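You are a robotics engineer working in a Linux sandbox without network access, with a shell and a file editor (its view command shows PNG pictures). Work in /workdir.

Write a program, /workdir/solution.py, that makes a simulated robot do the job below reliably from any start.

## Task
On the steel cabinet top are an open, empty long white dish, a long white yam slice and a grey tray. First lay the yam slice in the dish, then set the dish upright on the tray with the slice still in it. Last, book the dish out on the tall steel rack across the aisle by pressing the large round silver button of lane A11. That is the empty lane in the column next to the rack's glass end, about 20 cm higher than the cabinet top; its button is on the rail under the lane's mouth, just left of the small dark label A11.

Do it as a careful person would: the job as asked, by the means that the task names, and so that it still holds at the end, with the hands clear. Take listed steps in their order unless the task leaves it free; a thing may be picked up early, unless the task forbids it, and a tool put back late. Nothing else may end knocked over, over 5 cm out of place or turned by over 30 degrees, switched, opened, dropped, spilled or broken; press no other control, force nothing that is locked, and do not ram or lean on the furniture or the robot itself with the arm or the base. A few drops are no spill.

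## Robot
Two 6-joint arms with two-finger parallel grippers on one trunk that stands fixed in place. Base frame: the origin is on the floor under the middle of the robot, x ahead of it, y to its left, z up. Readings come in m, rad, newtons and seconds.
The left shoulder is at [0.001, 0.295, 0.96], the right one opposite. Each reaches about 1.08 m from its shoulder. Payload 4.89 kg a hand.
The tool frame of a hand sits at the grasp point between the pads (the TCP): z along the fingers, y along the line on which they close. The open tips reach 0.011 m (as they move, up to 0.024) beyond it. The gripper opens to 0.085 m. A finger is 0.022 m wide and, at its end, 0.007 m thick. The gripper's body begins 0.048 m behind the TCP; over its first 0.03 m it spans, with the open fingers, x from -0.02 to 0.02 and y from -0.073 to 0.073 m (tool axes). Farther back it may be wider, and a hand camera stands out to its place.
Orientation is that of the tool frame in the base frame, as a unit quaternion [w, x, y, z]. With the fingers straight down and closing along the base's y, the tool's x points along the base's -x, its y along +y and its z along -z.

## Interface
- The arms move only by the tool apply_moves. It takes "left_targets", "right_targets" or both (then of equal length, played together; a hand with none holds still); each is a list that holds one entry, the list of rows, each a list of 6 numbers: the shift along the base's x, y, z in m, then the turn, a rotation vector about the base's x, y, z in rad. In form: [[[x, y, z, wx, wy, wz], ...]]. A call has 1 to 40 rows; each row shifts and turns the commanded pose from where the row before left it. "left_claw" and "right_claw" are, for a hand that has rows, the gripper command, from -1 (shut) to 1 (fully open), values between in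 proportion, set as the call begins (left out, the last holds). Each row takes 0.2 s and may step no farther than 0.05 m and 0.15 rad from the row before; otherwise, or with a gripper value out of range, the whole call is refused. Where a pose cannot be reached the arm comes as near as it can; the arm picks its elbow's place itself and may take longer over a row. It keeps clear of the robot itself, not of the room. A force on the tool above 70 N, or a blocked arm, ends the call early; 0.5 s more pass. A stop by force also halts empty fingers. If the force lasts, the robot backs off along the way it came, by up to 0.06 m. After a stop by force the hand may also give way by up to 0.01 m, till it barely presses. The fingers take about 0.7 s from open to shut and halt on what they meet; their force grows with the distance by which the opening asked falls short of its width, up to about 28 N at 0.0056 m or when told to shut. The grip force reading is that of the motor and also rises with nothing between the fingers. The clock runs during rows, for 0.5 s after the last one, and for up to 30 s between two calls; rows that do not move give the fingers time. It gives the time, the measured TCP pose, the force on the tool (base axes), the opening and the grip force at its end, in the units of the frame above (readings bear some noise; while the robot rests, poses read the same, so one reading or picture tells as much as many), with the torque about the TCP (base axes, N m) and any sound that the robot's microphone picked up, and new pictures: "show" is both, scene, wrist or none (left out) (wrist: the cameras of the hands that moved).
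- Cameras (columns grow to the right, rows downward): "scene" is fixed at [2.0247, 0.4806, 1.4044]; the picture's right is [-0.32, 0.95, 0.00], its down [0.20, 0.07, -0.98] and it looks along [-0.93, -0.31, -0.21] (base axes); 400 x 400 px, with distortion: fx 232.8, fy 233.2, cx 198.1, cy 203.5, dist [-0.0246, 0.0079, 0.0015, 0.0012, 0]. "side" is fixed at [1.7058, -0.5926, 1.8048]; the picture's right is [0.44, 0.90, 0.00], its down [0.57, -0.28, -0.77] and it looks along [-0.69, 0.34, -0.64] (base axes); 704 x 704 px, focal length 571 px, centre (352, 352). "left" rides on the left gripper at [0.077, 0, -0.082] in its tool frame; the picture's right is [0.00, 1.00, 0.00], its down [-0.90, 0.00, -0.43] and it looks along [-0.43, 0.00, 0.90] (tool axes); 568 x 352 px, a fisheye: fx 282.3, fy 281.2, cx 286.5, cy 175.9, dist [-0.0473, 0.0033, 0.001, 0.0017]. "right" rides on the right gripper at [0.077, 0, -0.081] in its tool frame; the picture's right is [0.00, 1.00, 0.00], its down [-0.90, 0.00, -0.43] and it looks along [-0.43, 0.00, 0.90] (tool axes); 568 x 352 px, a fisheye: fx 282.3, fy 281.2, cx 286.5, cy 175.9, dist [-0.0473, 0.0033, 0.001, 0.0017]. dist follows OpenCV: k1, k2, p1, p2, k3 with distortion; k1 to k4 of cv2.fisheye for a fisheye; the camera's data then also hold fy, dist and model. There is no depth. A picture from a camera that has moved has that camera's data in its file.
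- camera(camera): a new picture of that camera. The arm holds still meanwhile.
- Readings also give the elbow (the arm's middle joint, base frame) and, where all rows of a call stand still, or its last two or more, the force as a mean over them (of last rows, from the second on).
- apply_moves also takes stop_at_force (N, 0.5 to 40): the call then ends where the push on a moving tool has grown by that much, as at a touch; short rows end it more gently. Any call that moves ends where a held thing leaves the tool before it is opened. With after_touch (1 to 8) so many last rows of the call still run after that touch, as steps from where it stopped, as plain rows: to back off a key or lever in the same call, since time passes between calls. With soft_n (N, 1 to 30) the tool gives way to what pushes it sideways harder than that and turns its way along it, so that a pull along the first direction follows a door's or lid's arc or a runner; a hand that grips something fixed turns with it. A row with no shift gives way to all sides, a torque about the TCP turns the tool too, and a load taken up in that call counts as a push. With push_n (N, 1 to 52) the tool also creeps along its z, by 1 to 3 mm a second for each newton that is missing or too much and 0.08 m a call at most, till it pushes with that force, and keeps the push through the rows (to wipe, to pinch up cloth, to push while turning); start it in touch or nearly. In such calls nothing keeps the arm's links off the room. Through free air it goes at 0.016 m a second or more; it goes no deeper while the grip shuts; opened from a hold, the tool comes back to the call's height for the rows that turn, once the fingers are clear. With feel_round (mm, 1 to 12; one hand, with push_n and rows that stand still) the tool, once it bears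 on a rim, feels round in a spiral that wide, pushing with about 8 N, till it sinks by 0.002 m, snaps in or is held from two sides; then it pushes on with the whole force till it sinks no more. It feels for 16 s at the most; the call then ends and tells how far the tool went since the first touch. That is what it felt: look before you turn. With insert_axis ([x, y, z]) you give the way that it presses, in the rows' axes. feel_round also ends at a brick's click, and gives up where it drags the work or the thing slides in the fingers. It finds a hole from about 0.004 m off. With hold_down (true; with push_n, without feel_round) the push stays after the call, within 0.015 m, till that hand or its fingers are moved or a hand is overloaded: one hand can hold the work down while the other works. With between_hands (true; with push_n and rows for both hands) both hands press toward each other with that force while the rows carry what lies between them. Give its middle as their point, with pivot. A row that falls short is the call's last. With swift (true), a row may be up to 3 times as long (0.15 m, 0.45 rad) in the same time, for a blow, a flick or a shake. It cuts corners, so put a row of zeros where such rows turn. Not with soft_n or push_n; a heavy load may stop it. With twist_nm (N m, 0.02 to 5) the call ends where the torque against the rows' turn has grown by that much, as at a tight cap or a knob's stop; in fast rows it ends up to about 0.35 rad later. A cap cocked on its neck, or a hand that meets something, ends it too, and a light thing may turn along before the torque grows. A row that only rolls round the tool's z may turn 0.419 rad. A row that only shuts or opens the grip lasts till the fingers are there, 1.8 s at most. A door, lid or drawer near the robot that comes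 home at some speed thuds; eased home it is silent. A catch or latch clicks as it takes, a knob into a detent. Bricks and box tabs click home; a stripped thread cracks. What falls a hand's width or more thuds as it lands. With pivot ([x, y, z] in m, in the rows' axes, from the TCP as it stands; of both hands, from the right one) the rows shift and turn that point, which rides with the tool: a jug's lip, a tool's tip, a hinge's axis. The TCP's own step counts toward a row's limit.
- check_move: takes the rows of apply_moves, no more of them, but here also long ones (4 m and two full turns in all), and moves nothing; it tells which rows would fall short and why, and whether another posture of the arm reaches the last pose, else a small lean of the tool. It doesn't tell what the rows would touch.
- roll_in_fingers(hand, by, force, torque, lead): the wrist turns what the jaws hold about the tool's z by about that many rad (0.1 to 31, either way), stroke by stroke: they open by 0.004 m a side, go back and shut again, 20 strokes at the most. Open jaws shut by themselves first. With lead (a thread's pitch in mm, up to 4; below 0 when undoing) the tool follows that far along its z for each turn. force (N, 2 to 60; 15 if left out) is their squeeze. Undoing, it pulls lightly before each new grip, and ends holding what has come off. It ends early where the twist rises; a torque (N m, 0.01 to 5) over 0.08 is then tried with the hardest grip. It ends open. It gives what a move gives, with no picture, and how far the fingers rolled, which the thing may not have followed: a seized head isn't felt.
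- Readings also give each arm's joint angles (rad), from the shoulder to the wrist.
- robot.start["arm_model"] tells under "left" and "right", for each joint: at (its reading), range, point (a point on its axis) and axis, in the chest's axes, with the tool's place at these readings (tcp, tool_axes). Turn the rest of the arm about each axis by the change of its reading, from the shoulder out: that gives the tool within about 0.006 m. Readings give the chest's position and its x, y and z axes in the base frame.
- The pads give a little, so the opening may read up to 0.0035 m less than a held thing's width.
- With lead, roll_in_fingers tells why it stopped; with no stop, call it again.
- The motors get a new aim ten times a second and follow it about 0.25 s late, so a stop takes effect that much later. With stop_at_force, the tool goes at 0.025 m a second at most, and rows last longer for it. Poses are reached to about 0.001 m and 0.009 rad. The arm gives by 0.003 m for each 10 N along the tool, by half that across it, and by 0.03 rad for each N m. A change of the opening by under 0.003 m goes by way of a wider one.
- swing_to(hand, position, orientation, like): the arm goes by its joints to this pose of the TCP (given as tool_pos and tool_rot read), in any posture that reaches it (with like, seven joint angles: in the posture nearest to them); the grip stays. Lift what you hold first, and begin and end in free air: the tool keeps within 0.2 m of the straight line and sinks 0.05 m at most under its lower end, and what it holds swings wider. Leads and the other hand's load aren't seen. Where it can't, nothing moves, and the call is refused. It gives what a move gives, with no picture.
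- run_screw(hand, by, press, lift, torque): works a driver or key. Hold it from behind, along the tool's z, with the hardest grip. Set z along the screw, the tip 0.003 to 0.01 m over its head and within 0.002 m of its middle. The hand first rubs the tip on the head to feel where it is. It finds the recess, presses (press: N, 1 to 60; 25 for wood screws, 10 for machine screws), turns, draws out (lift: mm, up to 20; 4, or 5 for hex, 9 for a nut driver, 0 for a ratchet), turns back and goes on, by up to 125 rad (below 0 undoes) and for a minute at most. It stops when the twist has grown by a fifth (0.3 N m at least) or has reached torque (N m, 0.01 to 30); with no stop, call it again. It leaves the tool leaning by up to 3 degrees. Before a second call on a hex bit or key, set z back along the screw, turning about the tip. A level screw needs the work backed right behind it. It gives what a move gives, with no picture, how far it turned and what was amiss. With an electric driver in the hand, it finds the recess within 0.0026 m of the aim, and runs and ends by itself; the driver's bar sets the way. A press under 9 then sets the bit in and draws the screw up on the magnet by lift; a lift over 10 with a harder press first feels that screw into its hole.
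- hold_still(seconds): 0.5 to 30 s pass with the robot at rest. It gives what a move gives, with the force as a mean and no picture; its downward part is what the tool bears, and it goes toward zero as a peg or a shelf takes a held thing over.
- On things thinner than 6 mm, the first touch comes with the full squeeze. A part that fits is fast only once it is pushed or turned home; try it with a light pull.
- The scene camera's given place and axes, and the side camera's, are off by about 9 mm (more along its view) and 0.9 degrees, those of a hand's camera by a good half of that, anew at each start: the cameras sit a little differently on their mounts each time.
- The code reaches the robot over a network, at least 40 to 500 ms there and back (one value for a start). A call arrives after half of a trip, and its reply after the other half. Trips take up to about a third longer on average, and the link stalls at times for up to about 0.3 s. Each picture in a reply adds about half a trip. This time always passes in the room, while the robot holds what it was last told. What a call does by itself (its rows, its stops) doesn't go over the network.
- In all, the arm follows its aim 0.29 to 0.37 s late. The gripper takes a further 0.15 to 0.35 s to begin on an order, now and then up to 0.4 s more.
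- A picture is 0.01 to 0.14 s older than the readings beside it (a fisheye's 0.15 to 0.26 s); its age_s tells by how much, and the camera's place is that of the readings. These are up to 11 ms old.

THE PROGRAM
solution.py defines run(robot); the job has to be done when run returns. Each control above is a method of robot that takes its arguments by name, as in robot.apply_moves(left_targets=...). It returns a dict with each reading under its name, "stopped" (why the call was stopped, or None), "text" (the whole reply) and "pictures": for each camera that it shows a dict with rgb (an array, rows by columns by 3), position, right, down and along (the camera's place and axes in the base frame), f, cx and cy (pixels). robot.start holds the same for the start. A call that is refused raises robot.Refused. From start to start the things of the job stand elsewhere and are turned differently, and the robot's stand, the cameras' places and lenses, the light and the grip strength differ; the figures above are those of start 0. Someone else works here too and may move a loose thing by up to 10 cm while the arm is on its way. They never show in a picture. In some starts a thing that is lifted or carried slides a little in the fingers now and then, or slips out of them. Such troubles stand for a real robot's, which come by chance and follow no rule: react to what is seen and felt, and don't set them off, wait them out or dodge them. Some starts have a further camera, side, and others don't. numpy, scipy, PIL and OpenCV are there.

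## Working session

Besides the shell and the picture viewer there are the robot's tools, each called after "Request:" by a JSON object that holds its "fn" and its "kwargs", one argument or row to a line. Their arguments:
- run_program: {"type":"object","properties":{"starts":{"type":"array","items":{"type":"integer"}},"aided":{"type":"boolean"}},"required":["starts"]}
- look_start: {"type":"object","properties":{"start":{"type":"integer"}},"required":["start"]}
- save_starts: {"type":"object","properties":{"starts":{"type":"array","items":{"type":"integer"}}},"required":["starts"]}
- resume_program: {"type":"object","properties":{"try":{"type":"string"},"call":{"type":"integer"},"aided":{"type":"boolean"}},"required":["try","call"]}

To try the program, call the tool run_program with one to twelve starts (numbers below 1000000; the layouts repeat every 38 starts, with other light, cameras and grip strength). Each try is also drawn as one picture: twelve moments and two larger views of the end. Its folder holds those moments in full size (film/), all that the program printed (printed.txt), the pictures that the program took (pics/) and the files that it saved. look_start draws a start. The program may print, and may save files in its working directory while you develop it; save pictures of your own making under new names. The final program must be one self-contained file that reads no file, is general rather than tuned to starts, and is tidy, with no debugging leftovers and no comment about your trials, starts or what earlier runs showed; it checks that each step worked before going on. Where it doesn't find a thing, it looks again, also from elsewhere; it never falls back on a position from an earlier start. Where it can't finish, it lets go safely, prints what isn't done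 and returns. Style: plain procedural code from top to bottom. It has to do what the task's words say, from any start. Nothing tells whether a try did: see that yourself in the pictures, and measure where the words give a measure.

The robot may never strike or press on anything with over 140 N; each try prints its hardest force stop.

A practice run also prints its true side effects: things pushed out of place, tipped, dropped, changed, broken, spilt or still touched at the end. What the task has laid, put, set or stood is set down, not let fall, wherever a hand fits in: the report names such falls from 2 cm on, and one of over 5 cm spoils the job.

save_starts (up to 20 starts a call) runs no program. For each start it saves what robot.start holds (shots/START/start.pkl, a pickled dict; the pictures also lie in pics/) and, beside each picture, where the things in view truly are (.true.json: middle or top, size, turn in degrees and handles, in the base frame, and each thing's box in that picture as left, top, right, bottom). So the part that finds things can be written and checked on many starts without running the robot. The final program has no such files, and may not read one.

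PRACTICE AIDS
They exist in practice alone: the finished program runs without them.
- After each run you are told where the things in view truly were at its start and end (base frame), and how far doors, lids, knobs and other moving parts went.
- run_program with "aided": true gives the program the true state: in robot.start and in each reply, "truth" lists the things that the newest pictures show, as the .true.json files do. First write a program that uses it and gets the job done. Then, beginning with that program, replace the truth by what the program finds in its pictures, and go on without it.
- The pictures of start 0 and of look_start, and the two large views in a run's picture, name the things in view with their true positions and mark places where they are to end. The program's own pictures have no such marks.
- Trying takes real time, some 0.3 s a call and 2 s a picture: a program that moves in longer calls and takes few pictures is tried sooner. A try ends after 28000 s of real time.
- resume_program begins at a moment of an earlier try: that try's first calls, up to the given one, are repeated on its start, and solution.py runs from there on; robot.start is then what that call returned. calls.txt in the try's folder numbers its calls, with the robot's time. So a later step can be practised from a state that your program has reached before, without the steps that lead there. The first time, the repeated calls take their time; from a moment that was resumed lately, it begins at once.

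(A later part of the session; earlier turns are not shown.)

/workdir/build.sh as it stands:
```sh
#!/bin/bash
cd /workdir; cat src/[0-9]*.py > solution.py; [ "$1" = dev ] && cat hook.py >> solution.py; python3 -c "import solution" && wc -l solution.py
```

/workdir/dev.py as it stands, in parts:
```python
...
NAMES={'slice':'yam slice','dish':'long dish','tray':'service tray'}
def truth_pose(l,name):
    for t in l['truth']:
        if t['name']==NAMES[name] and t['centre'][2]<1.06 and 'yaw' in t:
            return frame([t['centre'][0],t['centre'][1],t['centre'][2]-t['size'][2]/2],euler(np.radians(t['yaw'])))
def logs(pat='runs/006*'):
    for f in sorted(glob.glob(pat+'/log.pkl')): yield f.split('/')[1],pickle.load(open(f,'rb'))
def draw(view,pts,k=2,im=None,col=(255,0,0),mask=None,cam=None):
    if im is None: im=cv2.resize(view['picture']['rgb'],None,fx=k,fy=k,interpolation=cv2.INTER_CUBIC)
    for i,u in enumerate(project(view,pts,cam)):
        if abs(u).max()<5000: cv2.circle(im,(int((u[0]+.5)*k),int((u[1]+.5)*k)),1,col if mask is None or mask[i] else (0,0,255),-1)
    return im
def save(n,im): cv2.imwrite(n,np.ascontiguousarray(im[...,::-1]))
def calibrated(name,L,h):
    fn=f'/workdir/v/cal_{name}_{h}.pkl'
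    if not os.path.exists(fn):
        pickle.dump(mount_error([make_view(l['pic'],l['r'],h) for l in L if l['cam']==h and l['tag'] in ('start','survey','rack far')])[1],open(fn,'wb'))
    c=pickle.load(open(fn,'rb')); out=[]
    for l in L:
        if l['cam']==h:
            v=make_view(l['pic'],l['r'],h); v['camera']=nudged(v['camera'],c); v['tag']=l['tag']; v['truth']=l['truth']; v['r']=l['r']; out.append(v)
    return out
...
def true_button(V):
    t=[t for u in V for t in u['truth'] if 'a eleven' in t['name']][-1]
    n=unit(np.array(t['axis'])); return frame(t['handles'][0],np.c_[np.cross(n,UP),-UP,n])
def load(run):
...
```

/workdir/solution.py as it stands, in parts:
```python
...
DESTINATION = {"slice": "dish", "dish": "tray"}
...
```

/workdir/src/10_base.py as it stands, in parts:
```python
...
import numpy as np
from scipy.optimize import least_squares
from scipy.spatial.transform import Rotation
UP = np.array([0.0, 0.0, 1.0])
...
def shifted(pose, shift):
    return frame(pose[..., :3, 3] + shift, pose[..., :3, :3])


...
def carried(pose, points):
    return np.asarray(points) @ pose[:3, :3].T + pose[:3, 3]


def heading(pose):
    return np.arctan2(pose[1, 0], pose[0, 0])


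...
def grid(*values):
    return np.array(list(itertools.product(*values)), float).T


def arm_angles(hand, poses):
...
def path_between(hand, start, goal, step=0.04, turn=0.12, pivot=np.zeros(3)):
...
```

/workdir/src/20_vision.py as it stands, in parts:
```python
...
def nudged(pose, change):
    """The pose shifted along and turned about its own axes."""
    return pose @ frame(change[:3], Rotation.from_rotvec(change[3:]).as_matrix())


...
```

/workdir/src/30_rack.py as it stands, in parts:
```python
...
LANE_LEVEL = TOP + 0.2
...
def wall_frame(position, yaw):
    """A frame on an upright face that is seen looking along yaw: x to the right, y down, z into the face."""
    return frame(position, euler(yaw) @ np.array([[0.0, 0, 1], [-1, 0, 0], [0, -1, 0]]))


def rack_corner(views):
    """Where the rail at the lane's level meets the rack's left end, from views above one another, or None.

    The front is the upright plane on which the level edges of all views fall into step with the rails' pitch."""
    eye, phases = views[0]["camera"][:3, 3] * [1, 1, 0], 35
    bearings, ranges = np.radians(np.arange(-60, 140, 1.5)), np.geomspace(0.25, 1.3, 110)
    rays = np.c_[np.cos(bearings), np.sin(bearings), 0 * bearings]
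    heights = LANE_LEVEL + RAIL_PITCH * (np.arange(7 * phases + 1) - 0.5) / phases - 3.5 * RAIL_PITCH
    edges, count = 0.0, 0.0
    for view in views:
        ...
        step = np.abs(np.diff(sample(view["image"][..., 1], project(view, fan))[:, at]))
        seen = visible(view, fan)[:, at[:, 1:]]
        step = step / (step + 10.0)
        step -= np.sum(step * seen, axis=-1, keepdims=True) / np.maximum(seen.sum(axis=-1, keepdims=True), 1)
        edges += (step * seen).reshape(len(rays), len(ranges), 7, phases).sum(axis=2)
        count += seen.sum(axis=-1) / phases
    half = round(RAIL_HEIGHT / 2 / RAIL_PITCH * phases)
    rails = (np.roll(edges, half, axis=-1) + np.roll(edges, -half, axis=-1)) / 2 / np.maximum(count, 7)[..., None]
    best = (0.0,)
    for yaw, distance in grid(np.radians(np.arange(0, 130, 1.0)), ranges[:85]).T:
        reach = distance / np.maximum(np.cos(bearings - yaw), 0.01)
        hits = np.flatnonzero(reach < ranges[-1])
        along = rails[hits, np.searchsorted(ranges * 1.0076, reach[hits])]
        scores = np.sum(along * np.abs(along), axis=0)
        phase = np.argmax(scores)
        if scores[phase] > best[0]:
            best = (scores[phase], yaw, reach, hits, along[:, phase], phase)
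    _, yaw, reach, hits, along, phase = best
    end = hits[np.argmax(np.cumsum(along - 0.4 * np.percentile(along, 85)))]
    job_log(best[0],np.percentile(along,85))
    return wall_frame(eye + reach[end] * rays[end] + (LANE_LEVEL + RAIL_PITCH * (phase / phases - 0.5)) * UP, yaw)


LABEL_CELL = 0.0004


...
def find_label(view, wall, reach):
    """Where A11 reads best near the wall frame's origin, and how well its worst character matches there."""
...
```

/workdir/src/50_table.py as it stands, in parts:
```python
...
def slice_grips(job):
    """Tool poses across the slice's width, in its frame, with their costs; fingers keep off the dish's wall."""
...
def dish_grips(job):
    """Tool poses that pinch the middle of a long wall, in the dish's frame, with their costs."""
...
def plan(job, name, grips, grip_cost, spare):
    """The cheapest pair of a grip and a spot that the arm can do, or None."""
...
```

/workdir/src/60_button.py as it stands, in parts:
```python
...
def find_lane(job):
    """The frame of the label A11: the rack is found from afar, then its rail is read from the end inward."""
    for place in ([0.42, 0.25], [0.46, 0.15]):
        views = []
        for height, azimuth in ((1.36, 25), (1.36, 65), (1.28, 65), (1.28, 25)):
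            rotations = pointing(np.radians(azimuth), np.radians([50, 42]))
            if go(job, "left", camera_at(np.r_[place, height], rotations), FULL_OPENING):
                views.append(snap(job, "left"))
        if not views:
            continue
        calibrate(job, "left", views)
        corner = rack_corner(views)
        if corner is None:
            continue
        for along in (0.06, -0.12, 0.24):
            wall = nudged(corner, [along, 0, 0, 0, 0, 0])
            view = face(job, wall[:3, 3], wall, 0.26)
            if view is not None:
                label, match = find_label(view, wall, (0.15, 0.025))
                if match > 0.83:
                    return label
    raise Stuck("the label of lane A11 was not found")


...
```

View /workdir/v/ends.png

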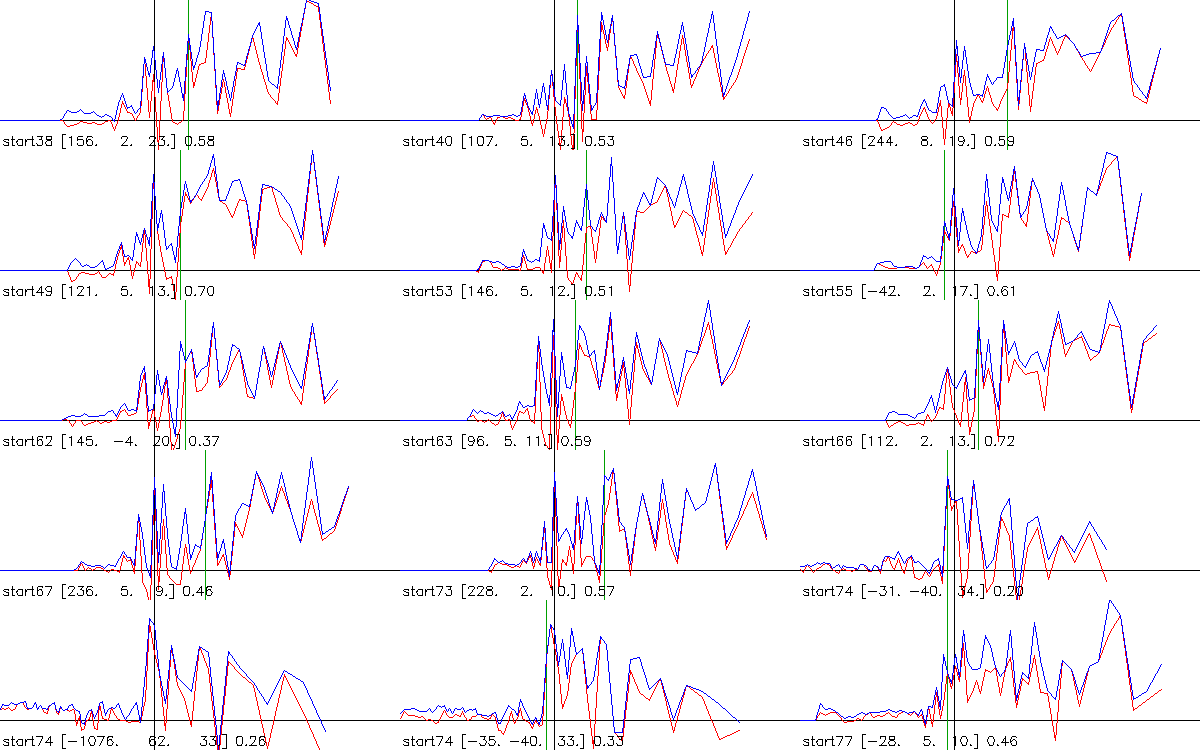

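```bash
cd /workdir && cat > t.py <<'E'
exec(open('dev.py').read())
V=load('007_start74'); F=[v for v in V if v['tag']=='find_lane']; B=true_button(V)
ims=[]
for v in (F[4],):
    pts=np.array([carried(B,[x,y,0]) for x in np.arange(0,0.8,0.06) for y in np.arange(-3,4)*0.105])
    ims.append(draw(v,pts,k=3)[:,900:])
V=load('007_start77'); F=[v for v in V if v['tag']=='find_lane']; B=true_button(V)
pts=np.array([carried(B,[x,y,0]) for x in np.arange(0,0.8,0.06) for y in np.arange(-3,4)*0.105])
ims.append(draw(F[1],pts,k=3)[:,500:1304])
save('v/a.png',np.hstack(ims))
E
OMP_NUM_THREADS=1 python3 t.py
```

```text
(no output)
```

View /workdir/v/a.png

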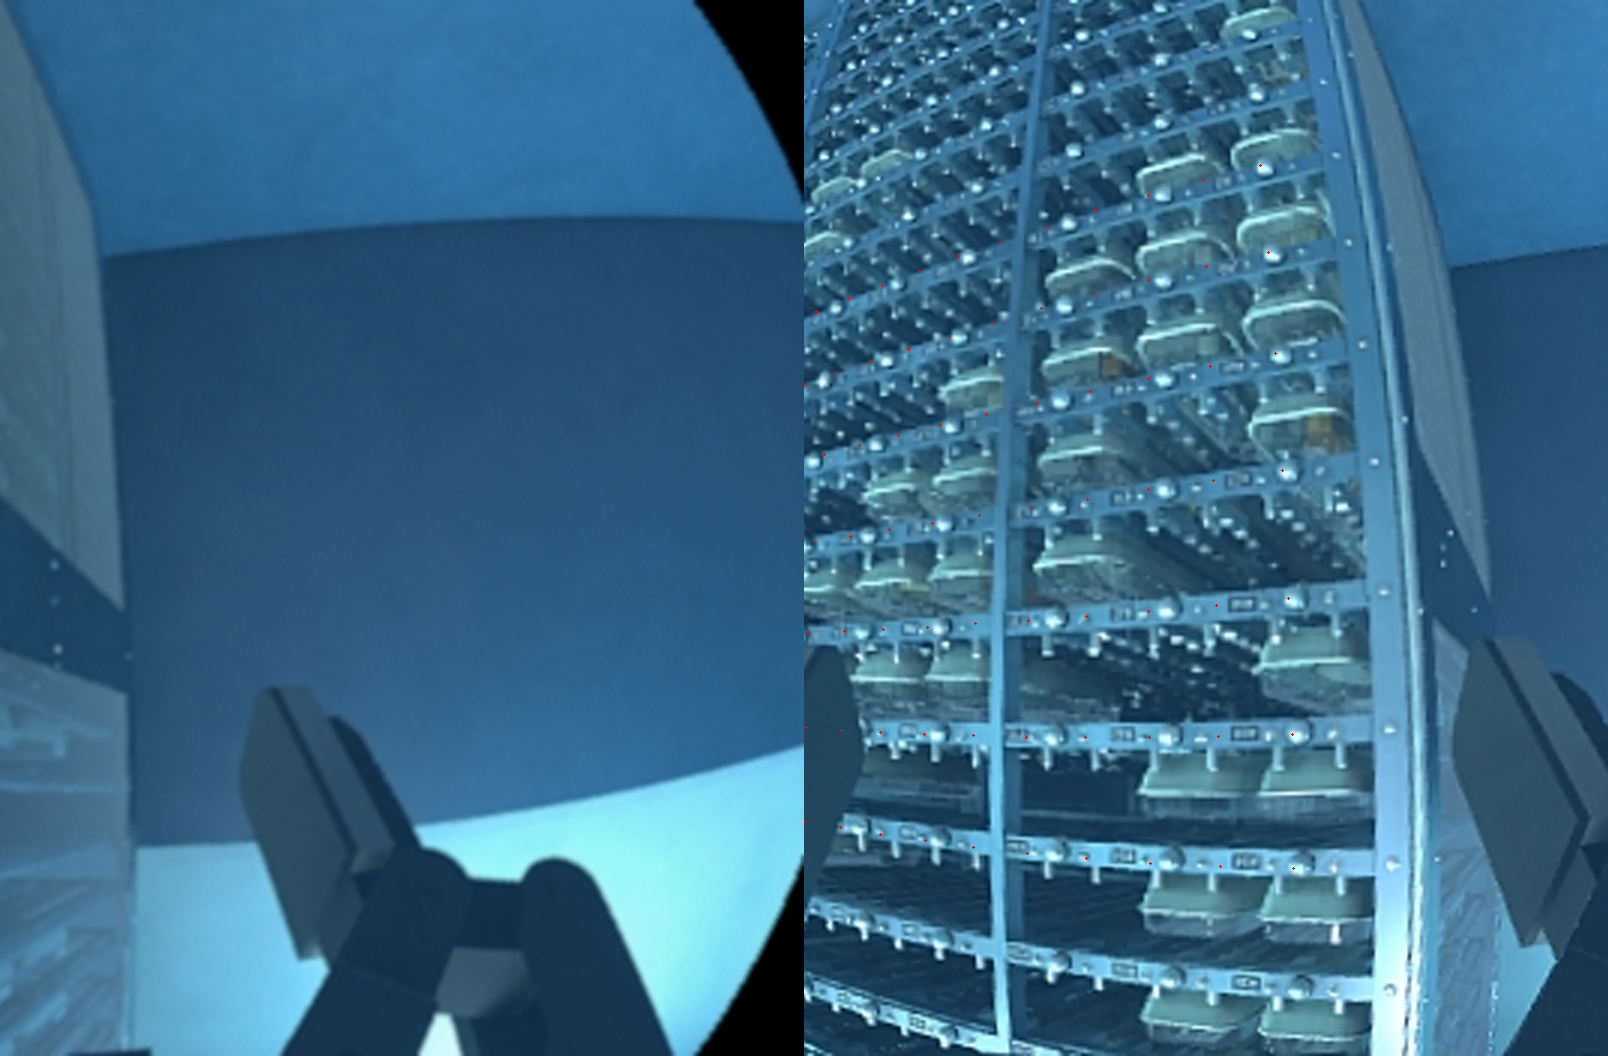

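```bash
cd /workdir && cat > t.py <<'E'
exec(open('dev.py').read())
V=load('007_start74'); F=[v for v in V if v['tag']=='find_lane']; B=true_button(V)
ims=[]
for v in (F[4],F[7]):
    pts=np.array([carried(B,[x,y,0]) for x in np.arange(0,0.8,0.06) for y in np.arange(-3,4)*0.105])
    ims.append(draw(v,pts,k=3)[::-1,800::-1][:])
save('v/a.png',np.hstack(ims))
E
OMP_NUM_THREADS=1 python3 t.py
```

```text
(no output)
```

View /workdir/v/a.png

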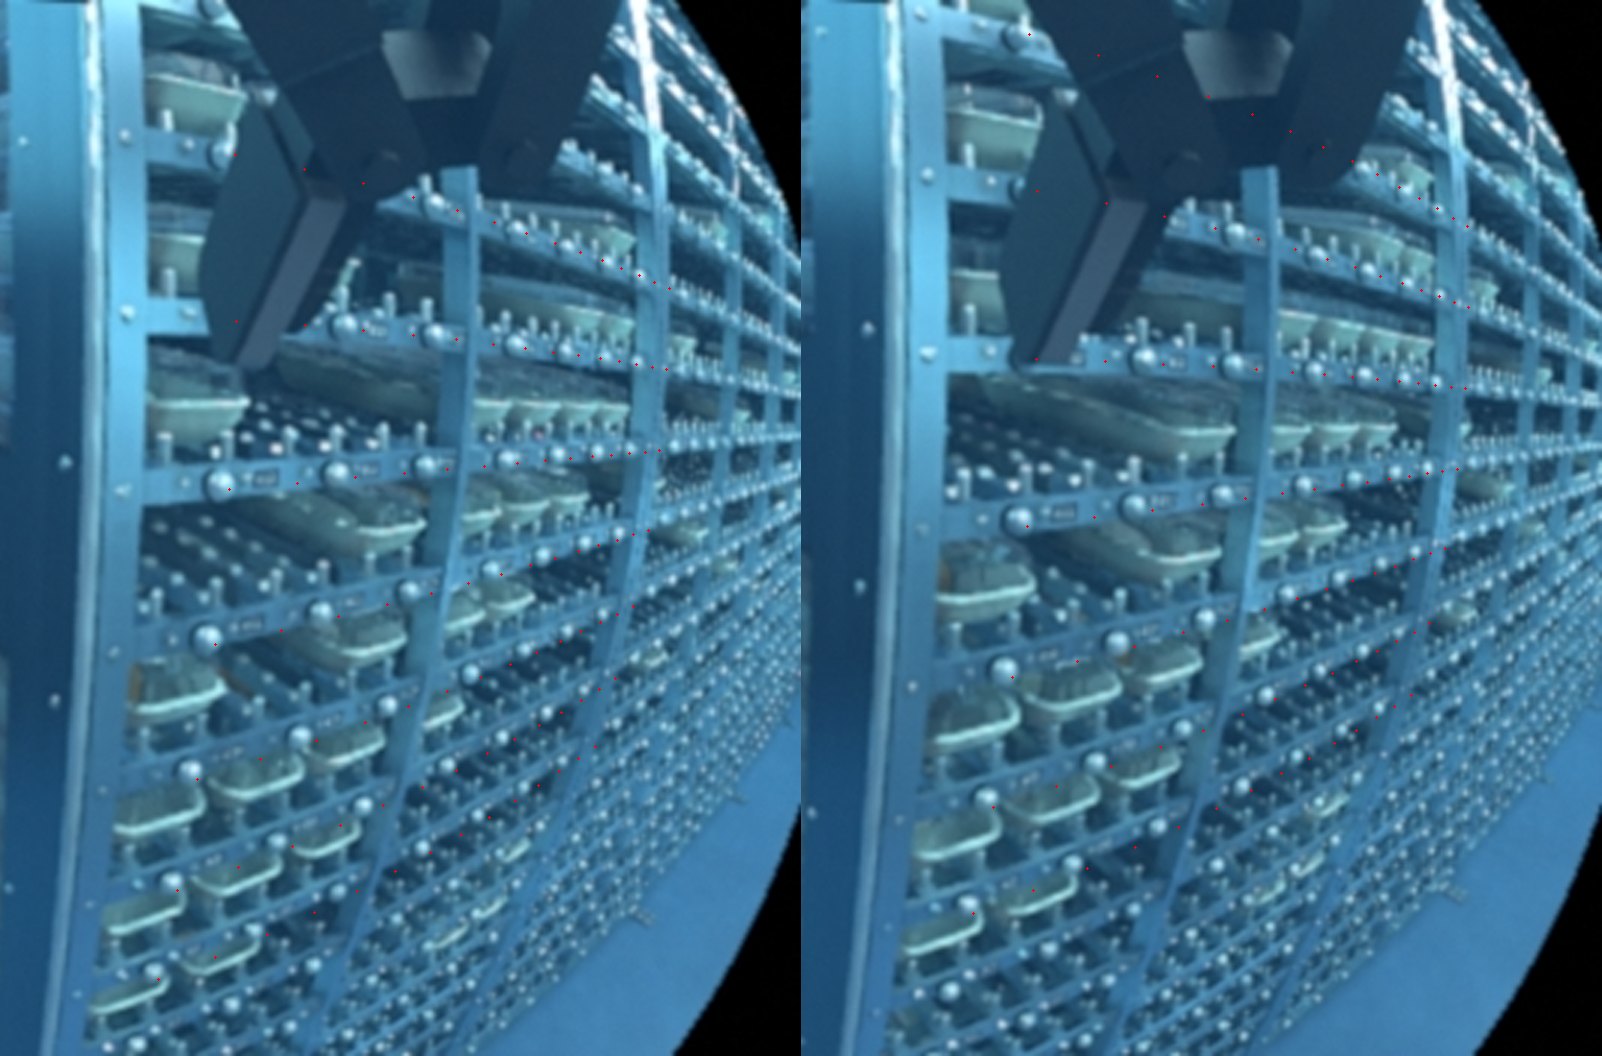

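```bash
cd /workdir && python3 - <<'E'
p='src/30_rack.py'; s=open(p).read()
a=s.index('    best = (0.0,)\n    for yaw, distance'); b=s.index('LABEL_CELL =')
s=s[:a]+'''    best = (0.0,)
    for yaw, distance in grid(np.radians(np.arange(0, 130, 1.0)), ranges[:85]).T:
        reach = distance / np.maximum(np.cos(bearings - yaw), 0.01)
        hits = np.flatnonzero(reach < ranges[-1])
        cells = np.searchsorted(ranges * 1.0076, reach[hits])
        scores = np.sum(rails[hits, cells] * np.abs(rails[hits, cells]), axis=0)
        if scores.max() > best[0]:
            best = (scores.max(), yaw, reach, hits, cells, np.argmax(scores))
    if best[0] < 0.12:
        return None
    _, yaw, reach, hits, cells, phase = best
    along = maximum_filter(rails, (1, 5, 3), mode="wrap")[hits, cells, phase]
    end = hits[np.argmax(np.cumsum(along - 0.22 * np.percentile(along, 95)))]
    return wall_frame(eye + reach[end] * rays[end] + LANE_LEVEL * UP, yaw)


'''+s[b:]
s=s.replace('''"""Where the rail at the lane's level meets the rack's left end, from views above one another, or None.''','''"""The left end of the rack's front at the lane's level, from views above one another, or None.''')
open(p,'w').write(s)
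p='src/10_base.py'; s=open(p).read()
s=s.replace("from scipy.optimize import least_squares","from scipy.ndimage import maximum_filter")
open(p,'w').write(s)
p='src/60_button.py'; s=open(p).read()
s=s.replace("((1.36, 25), (1.36, 65), (1.28, 65), (1.28, 25))","((1.36, -5), (1.36, 60), (1.28, 60), (1.28, -5))").replace("(0.15, 0.025)","(0.15, 0.05)")
open(p,'w').write(s)
E
grep -n least_squares src/[0-9]*.py
cat > t.py <<'E'
exec(open('dev.py').read())
G={}; exec(open('src/30_rack.py').read().replace("    if best[0] < 0.12","    G['s']=best[0]\n    if best[0] < 0.0"))
sets=[]
for name,L in logs():
    V=calibrated(name,L,'left'); sets.append((name,true_button(V),[v for v in V if v['tag']=='rack far']))
for r in ('007_start74','007_start77'):
    V=load(r); F=[v for v in V if v['tag']=='find_lane']
    for k in range(0,len(F),4): sets.append((r,true_button(V),F[k:k+4]))
V=load('007_start74'); F=[v for v in V if v['tag']=='find_lane']
sets.append(('none',true_button(V),F[1:3])); sets.append(('none',true_button(V),F[5:7]))
sets.append(('table',true_button(V),V[:5]))
for name,B,F in sets:
    d=np.linalg.inv(B)@rack_corner(F); print(name,(d[:3,3]*1000).round(),np.degrees(d[0,2]).round(1),round(G['s'],2))
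for r in ('007_start77',):
    V=load(r); B=true_button(V)
    for v in V:
        if v['tag']=='face':
            t=time.time(); l,m=find_label(v,nudged(B,[0.03,0.01,0.03,0,0,0]),(0.15,0.05)); print((np.linalg.inv(B)@l)[:3,3]*1000,m,time.time()-t)
E
OMP_NUM_THREADS=1 python3 t.py
```

```text
006_start38 [-42.   9.  26.] 1.0 0.58
006_start40 [-46.   9.  13.] 0.0 0.53
006_start46 [-62.   9.  24.] 1.0 0.59
006_start49 [-78.   9.  13.] 0.0 0.7
006_start53 [-49.   9.   8.] -1.0 0.51
006_start55 [-42.   9.  17.] 0.0 0.61
006_start62 [-62.   9.  24.] 1.0 0.37
006_start63 [-72.   9.  11.] 0.0 0.59
006_start66 [-66.   9.   9.] -1.0 0.72
006_start67 [-69.   9.   9.] 0.0 0.46
006_start73 [-45.   9.  10.] 0.0 0.57
006_start74 [-31.   9.  34.] -1.0 0.2
007_start74 [-40.   9.  33.] -0.0 0.26
007_start74 [-35.   9.  33.] -1.0 0.33
007_start77 [-80.   9.   9.] -1.0 0.46
none [-1085.     9.  -107.] -1.0 0.17
none [-1493.     9.    10.] -1.0 0.19
table [-285.    9. -472.] 1.0 0.14
[49.19 -0.54 21.5 ] 0.8995032 0.9657597541809082
[48.4  -0.28 11.06] 0.93799865 0.9312195777893066
```

```bash
cd /workdir && sed -i 's/if best\[0\] < 0.12:/if best[0] < 0.2:/' src/30_rack.py && sed -i 's/for along in (0.06, -0.12, 0.24):/for along in (0.1, 0.32, -0.12):/' src/60_button.py && ls shots/0 shots/0/pics && cat > layouts.py <<'E'
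import json
def layout(k):
    T={}
    for f in sorted(glob.glob(f'/workdir/shots/{k}/pics/*.true.json')):
        d=json.load(open(f)); d=d if isinstance(d,list) else d.get('things',d)
        for n in NAMES:
            p=truth_pose({'truth':d},n)
            if p is not None: T[n]=p
    return T
E
cat > t.py <<'E'
exec(open('dev.py').read()); exec(open('layouts.py').read())
def desc(job,name,p):
    if p is None: return 'NONE'
    g,s=p; pick=job[name]@g; place=job[DESTINATION[name]]@s@g
    a=arm_angles('right',pick); b=arm_angles('right',place)
    return 'grip x%.2f dir(%.2f %.2f) span %.3f>%.3f spin %.1f>%.1f spot(%.3f %.3f %.0f) path %s'%(g[0,3],g[0,2],g[1,2],a[0],b[0],a[2],b[2],s[0,3],s[1,3],np.degrees(heading(s)),path_between('right',shifted(pick,0.04*UP),shifted(place,0.04*UP),0.02,0.1,np.linalg.inv(g)[:3,3]) is not None)
for k in range(38):
    job=layout(k); job['held']=None
    if len(job)<4: print(k,'missing',list(job)); continue
    p=plan(job,'slice',*slice_grips(job),0.002); a=desc(job,'slice',p)
    job['slice']=job['dish']@p[1]
    print(k,a,'|',desc(job,'dish',plan(job,'dish',*dish_grips(job),0.002)))
E
OMP_NUM_THREADS=1 python3 t.py
```

```text
shots/0:
pics
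start.pkl

shots/0/pics:
000_left.json
000_left.png
000_left.true.json
000_right.json
000_right.png
000_right.true.json
000_scene.json
000_scene.png
000_scene.true.json
000_side.json
000_side.png
000_side.true.json
0 grip x0.00 dir(0.00 0.00) span 0.656>0.663 spin -1.1>-1.8 spot(0.000 0.000 180) path True | grip x-0.01 dir(0.53 0.26) span 0.552>0.787 spin -1.6>-3.0 spot(-0.012 0.000 0) path True
1 grip x0.00 dir(0.00 0.00) span 0.681>0.604 spin 0.3>1.6 spot(0.000 0.000 0) path True | grip x0.00 dir(-0.00 -0.31) span 0.485>0.754 spin -1.5>-1.8 spot(0.000 -0.032 180) path True
2 grip x0.00 dir(0.00 0.00) span 0.736>0.595 spin 1.4>1.5 spot(0.000 0.000 0) path True | grip x-0.00 dir(0.28 0.30) span 0.490>0.781 spin 1.7>0.1 spot(0.000 -0.032 0) path True
3 grip x0.00 dir(0.00 0.00) span 0.700>0.558 spin -0.9>-2.4 spot(0.000 0.000 0) path True | grip x0.00 dir(-0.00 -0.31) span 0.464>0.731 spin 0.6>1.4 spot(0.000 0.000 0) path True
4 grip x0.00 dir(0.00 0.00) span 0.559>0.587 spin 0.6>1.4 spot(0.000 0.000 0) path True | grip x0.00 dir(-0.14 0.31) span 0.466>0.782 spin 1.3>2.7 spot(-0.012 0.000 180) path True
5 grip x0.00 dir(0.00 0.00) span 0.586>0.608 spin 0.6>1.0 spot(0.000 0.000 0) path True | grip x0.00 dir(0.00 0.31) span 0.497>0.786 spin 0.9>1.3 spot(0.000 -0.032 0) path True
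6 grip x0.00 dir(0.00 0.00) span 0.712>0.562 spin 1.0>0.8 spot(0.000 0.000 180) path True | grip x0.00 dir(0.00 0.31) span 0.461>0.642 spin 0.7>1.5 spot(0.000 0.000 0) path True
7 grip x0.00 dir(0.00 0.00) span 0.739>0.535 spin 1.2>0.4 spot(0.000 0.000 180) path True | grip x0.00 dir(-0.00 -0.31) span 0.476>0.772 spin 0.2>1.0 spot(0.000 0.000 180) path True
8 grip x-0.00 dir(0.17 0.00) span 0.660>0.759 spin 0.5>0.2 spot(0.000 0.000 180) path True | grip x0.01 dir(-0.41 0.28) span 0.754>0.775 spin 0.3>-0.5 spot(0.000 0.000 0) path True
9 grip x0.00 dir(0.00 0.00) span 0.560>0.613 spin -1.6>-1.0 spot(0.000 0.000 0) path True | grip x0.00 dir(-0.00 -0.31) span 0.531>0.777 spin -0.9>-2.1 spot(0.000 0.032 0) path True
10 grip x0.00 dir(0.00 0.00) span 0.789>0.546 spin -0.3>-1.4 spot(0.000 0.000 180) path True | grip x0.00 dir(-0.00 -0.31) span 0.432>0.716 spin -1.4>-1.8 spot(0.000 0.000 0) path True
11 grip x-0.01 dir(0.34 0.00) span 0.777>0.590 spin 0.6>1.5 spot(0.000 0.000 0) path True | grip x0.00 dir(0.00 0.31) span 0.470>0.736 spin 1.3>1.5 spot(0.000 0.000 0) path True
12 grip x0.00 dir(0.00 0.00) span 0.729>0.616 spin 1.3>2.0 spot(0.000 0.000 180) path True | grip x0.00 dir(0.00 0.31) span 0.518>0.781 spin -1.1>-1.7 spot(0.000 -0.050 0) path True
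13 grip x0.00 dir(0.00 0.00) span 0.763>0.611 spin -0.1>0.7 spot(0.000 0.000 180) path True | grip x0.00 dir(-0.00 -0.31) span 0.524>0.785 spin 0.5>1.5 spot(0.000 0.000 180) path True
14 grip x0.00 dir(0.00 0.00) span 0.777>0.628 spin -1.4>-2.0 spot(0.000 0.000 0) path True | grip x0.00 dir(0.00 0.31) span 0.510>0.768 spin 1.0>1.1 spot(0.000 0.032 180) path True
15 grip x0.00 dir(0.00 0.10) span 0.789>0.543 spin 1.2>2.3 spot(0.000 0.000 180) path True | grip x0.00 dir(-0.00 -0.31) span 0.488>0.759 spin -0.8>-1.7 spot(0.000 0.032 0) path True
16 grip x0.00 dir(0.00 0.00) span 0.686>0.579 spin -1.2>-0.4 spot(0.000 0.000 0) path True | grip x0.00 dir(0.00 0.31) span 0.565>0.782 spin -0.2>-2.0 spot(0.000 0.032 180) path True
17 grip x0.00 dir(0.00 0.00) span 0.562>0.668 spin -0.3>-1.5 spot(0.000 0.000 0) path True | grip x-0.01 dir(0.53 -0.26) span 0.523>0.782 spin 1.4>2.9 spot(-0.012 0.000 0) path True
18 grip x0.00 dir(0.00 0.00) span 0.677>0.558 spin 1.2>1.5 spot(0.000 0.000 180) path True | grip x-0.00 dir(0.14 0.31) span 0.445>0.786 spin 1.6>0.1 spot(0.000 0.000 180) path True
19 grip x0.00 dir(0.00 0.00) span 0.603>0.555 spin 0.9>1.3 spot(0.000 0.000 0) path True | grip x0.00 dir(-0.00 -0.31) span 0.433>0.773 spin 1.2>0.7 spot(0.000 -0.032 180) path True
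20 grip x0.00 dir(0.00 0.00) span 0.729>0.608 spin 1.1>2.2 spot(0.000 0.000 180) path True | grip x0.00 dir(0.00 0.31) span 0.533>0.802 spin -0.8>-1.6 spot(0.012 -0.050 0) path True
21 grip x0.00 dir(0.00 0.00) span 0.783>0.653 spin -1.2>-2.1 spot(0.000 0.000 0) path True | grip x0.00 dir(-0.00 -0.31) span 0.536>0.775 spin 1.0>1.0 spot(0.000 0.032 0) path True
22 grip x0.00 dir(0.00 0.00) span 0.584>0.557 spin -0.5>-1.2 spot(0.000 0.000 180) path True | grip x0.00 dir(-0.00 -0.31) span 0.461>0.695 spin -1.1>-1.6 spot(0.000 0.000 180) path True
23 grip x0.00 dir(0.00 0.00) span 0.624>0.575 spin 0.2>1.5 spot(0.000 0.000 180) path True | grip x0.00 dir(-0.00 -0.31) span 0.453>0.758 spin 1.5>1.2 spot(0.000 0.000 180) path True
24 grip x0.00 dir(0.00 0.00) span 0.682>0.661 spin -0.3>-1.8 spot(0.000 0.000 180) path True | grip x-0.01 dir(0.64 -0.24) span 0.572>0.789 spin 0.9>2.8 spot(-0.012 0.000 0) path True
25 grip x0.00 dir(0.00 0.00) span 0.718>0.629 spin 0.7>1.4 spot(0.000 0.000 180) path True | grip x0.01 dir(-0.41 -0.28) span 0.520>0.784 spin -1.5>-2.7 spot(0.000 -0.032 180) path True
26 grip x0.00 dir(0.00 0.00) span 0.642>0.597 spin -0.8>-1.9 spot(0.000 0.000 180) path True | grip x0.00 dir(0.00 0.31) span 0.475>0.725 spin 1.2>1.3 spot(0.000 0.000 0) path True
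27 grip x0.00 dir(0.00 0.00) span 0.697>0.514 spin 0.6>1.6 spot(0.000 0.000 180) path True | grip x-0.00 dir(0.14 0.31) span 0.408>0.779 spin -1.5>-2.8 spot(0.012 0.032 180) path True
28 grip x0.00 dir(0.00 0.00) span 0.713>0.576 spin -0.2>-1.5 spot(0.000 0.000 0) path True | grip x0.00 dir(0.00 0.31) span 0.460>0.672 spin -1.4>-1.4 spot(0.000 0.000 180) path True
29 grip x-0.00 dir(0.17 0.00) span 0.756>0.547 spin -0.0>-0.6 spot(0.000 0.000 180) path True | grip x0.01 dir(-0.41 -0.28) span 0.542>0.785 spin -0.7>0.1 spot(0.012 0.000 0) path True
30 grip x0.00 dir(0.00 0.00) span 0.565>0.540 spin 0.7>1.7 spot(0.000 0.000 180) path True | grip x0.00 dir(-0.00 -0.31) span 0.425>0.784 spin -1.5>-1.4 spot(0.000 -0.032 180) path True
31 grip x0.00 dir(0.00 0.00) span 0.709>0.545 spin -1.0>-2.3 spot(0.000 0.000 180) path True | grip x0.00 dir(0.00 0.31) span 0.439>0.732 spin 0.8>1.7 spot(0.000 0.000 0) path True
32 grip x0.00 dir(0.00 0.00) span 0.576>0.590 spin 0.4>1.4 spot(0.000 0.000 0) path True | grip x0.00 dir(0.00 0.31) span 0.468>0.746 spin 1.3>1.5 spot(0.000 0.000 0) path True
33 grip x0.00 dir(0.00 0.00) span 0.752>0.627 spin 1.5>1.6 spot(0.000 0.000 180) path True | grip x0.00 dir(-0.00 -0.31) span 0.506>0.784 spin -1.6>-1.5 spot(0.000 0.032 0) path True
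34 grip x0.00 dir(0.00 0.00) span 0.606>0.582 spin 1.2>1.7 spot(0.000 0.000 0) path True | grip x0.00 dir(-0.00 -0.31) span 0.465>0.768 spin -1.5>-2.2 spot(0.000 0.000 180) path True
35 grip x0.00 dir(0.00 0.00) span 0.640>0.570 spin -1.3>-0.0 spot(0.000 0.000 180) path True | grip x0.00 dir(0.00 0.31) span 0.560>0.783 spin -0.2>0.9 spot(0.000 -0.032 0) path True
36 grip x0.00 dir(0.00 0.00) span 0.443>0.350 spin 1.5>1.2 spot(0.000 0.000 0) path True | grip x0.00 dir(0.00 0.31) span 0.249>0.473 spin 1.0>1.2 spot(0.000 0.000 0) path True
37 grip x0.00 dir(0.00 0.00) span 0.723>0.615 spin -1.0>-2.2 spot(0.000 0.000 0) path True | grip x0.00 dir(-0.00 -0.31) span 0.506>0.765 spin 0.8>1.5 spot(0.000 0.000 0) path True
```

```bash
cd /workdir && ./build.sh dev
```

```text
1005 solution.py
```

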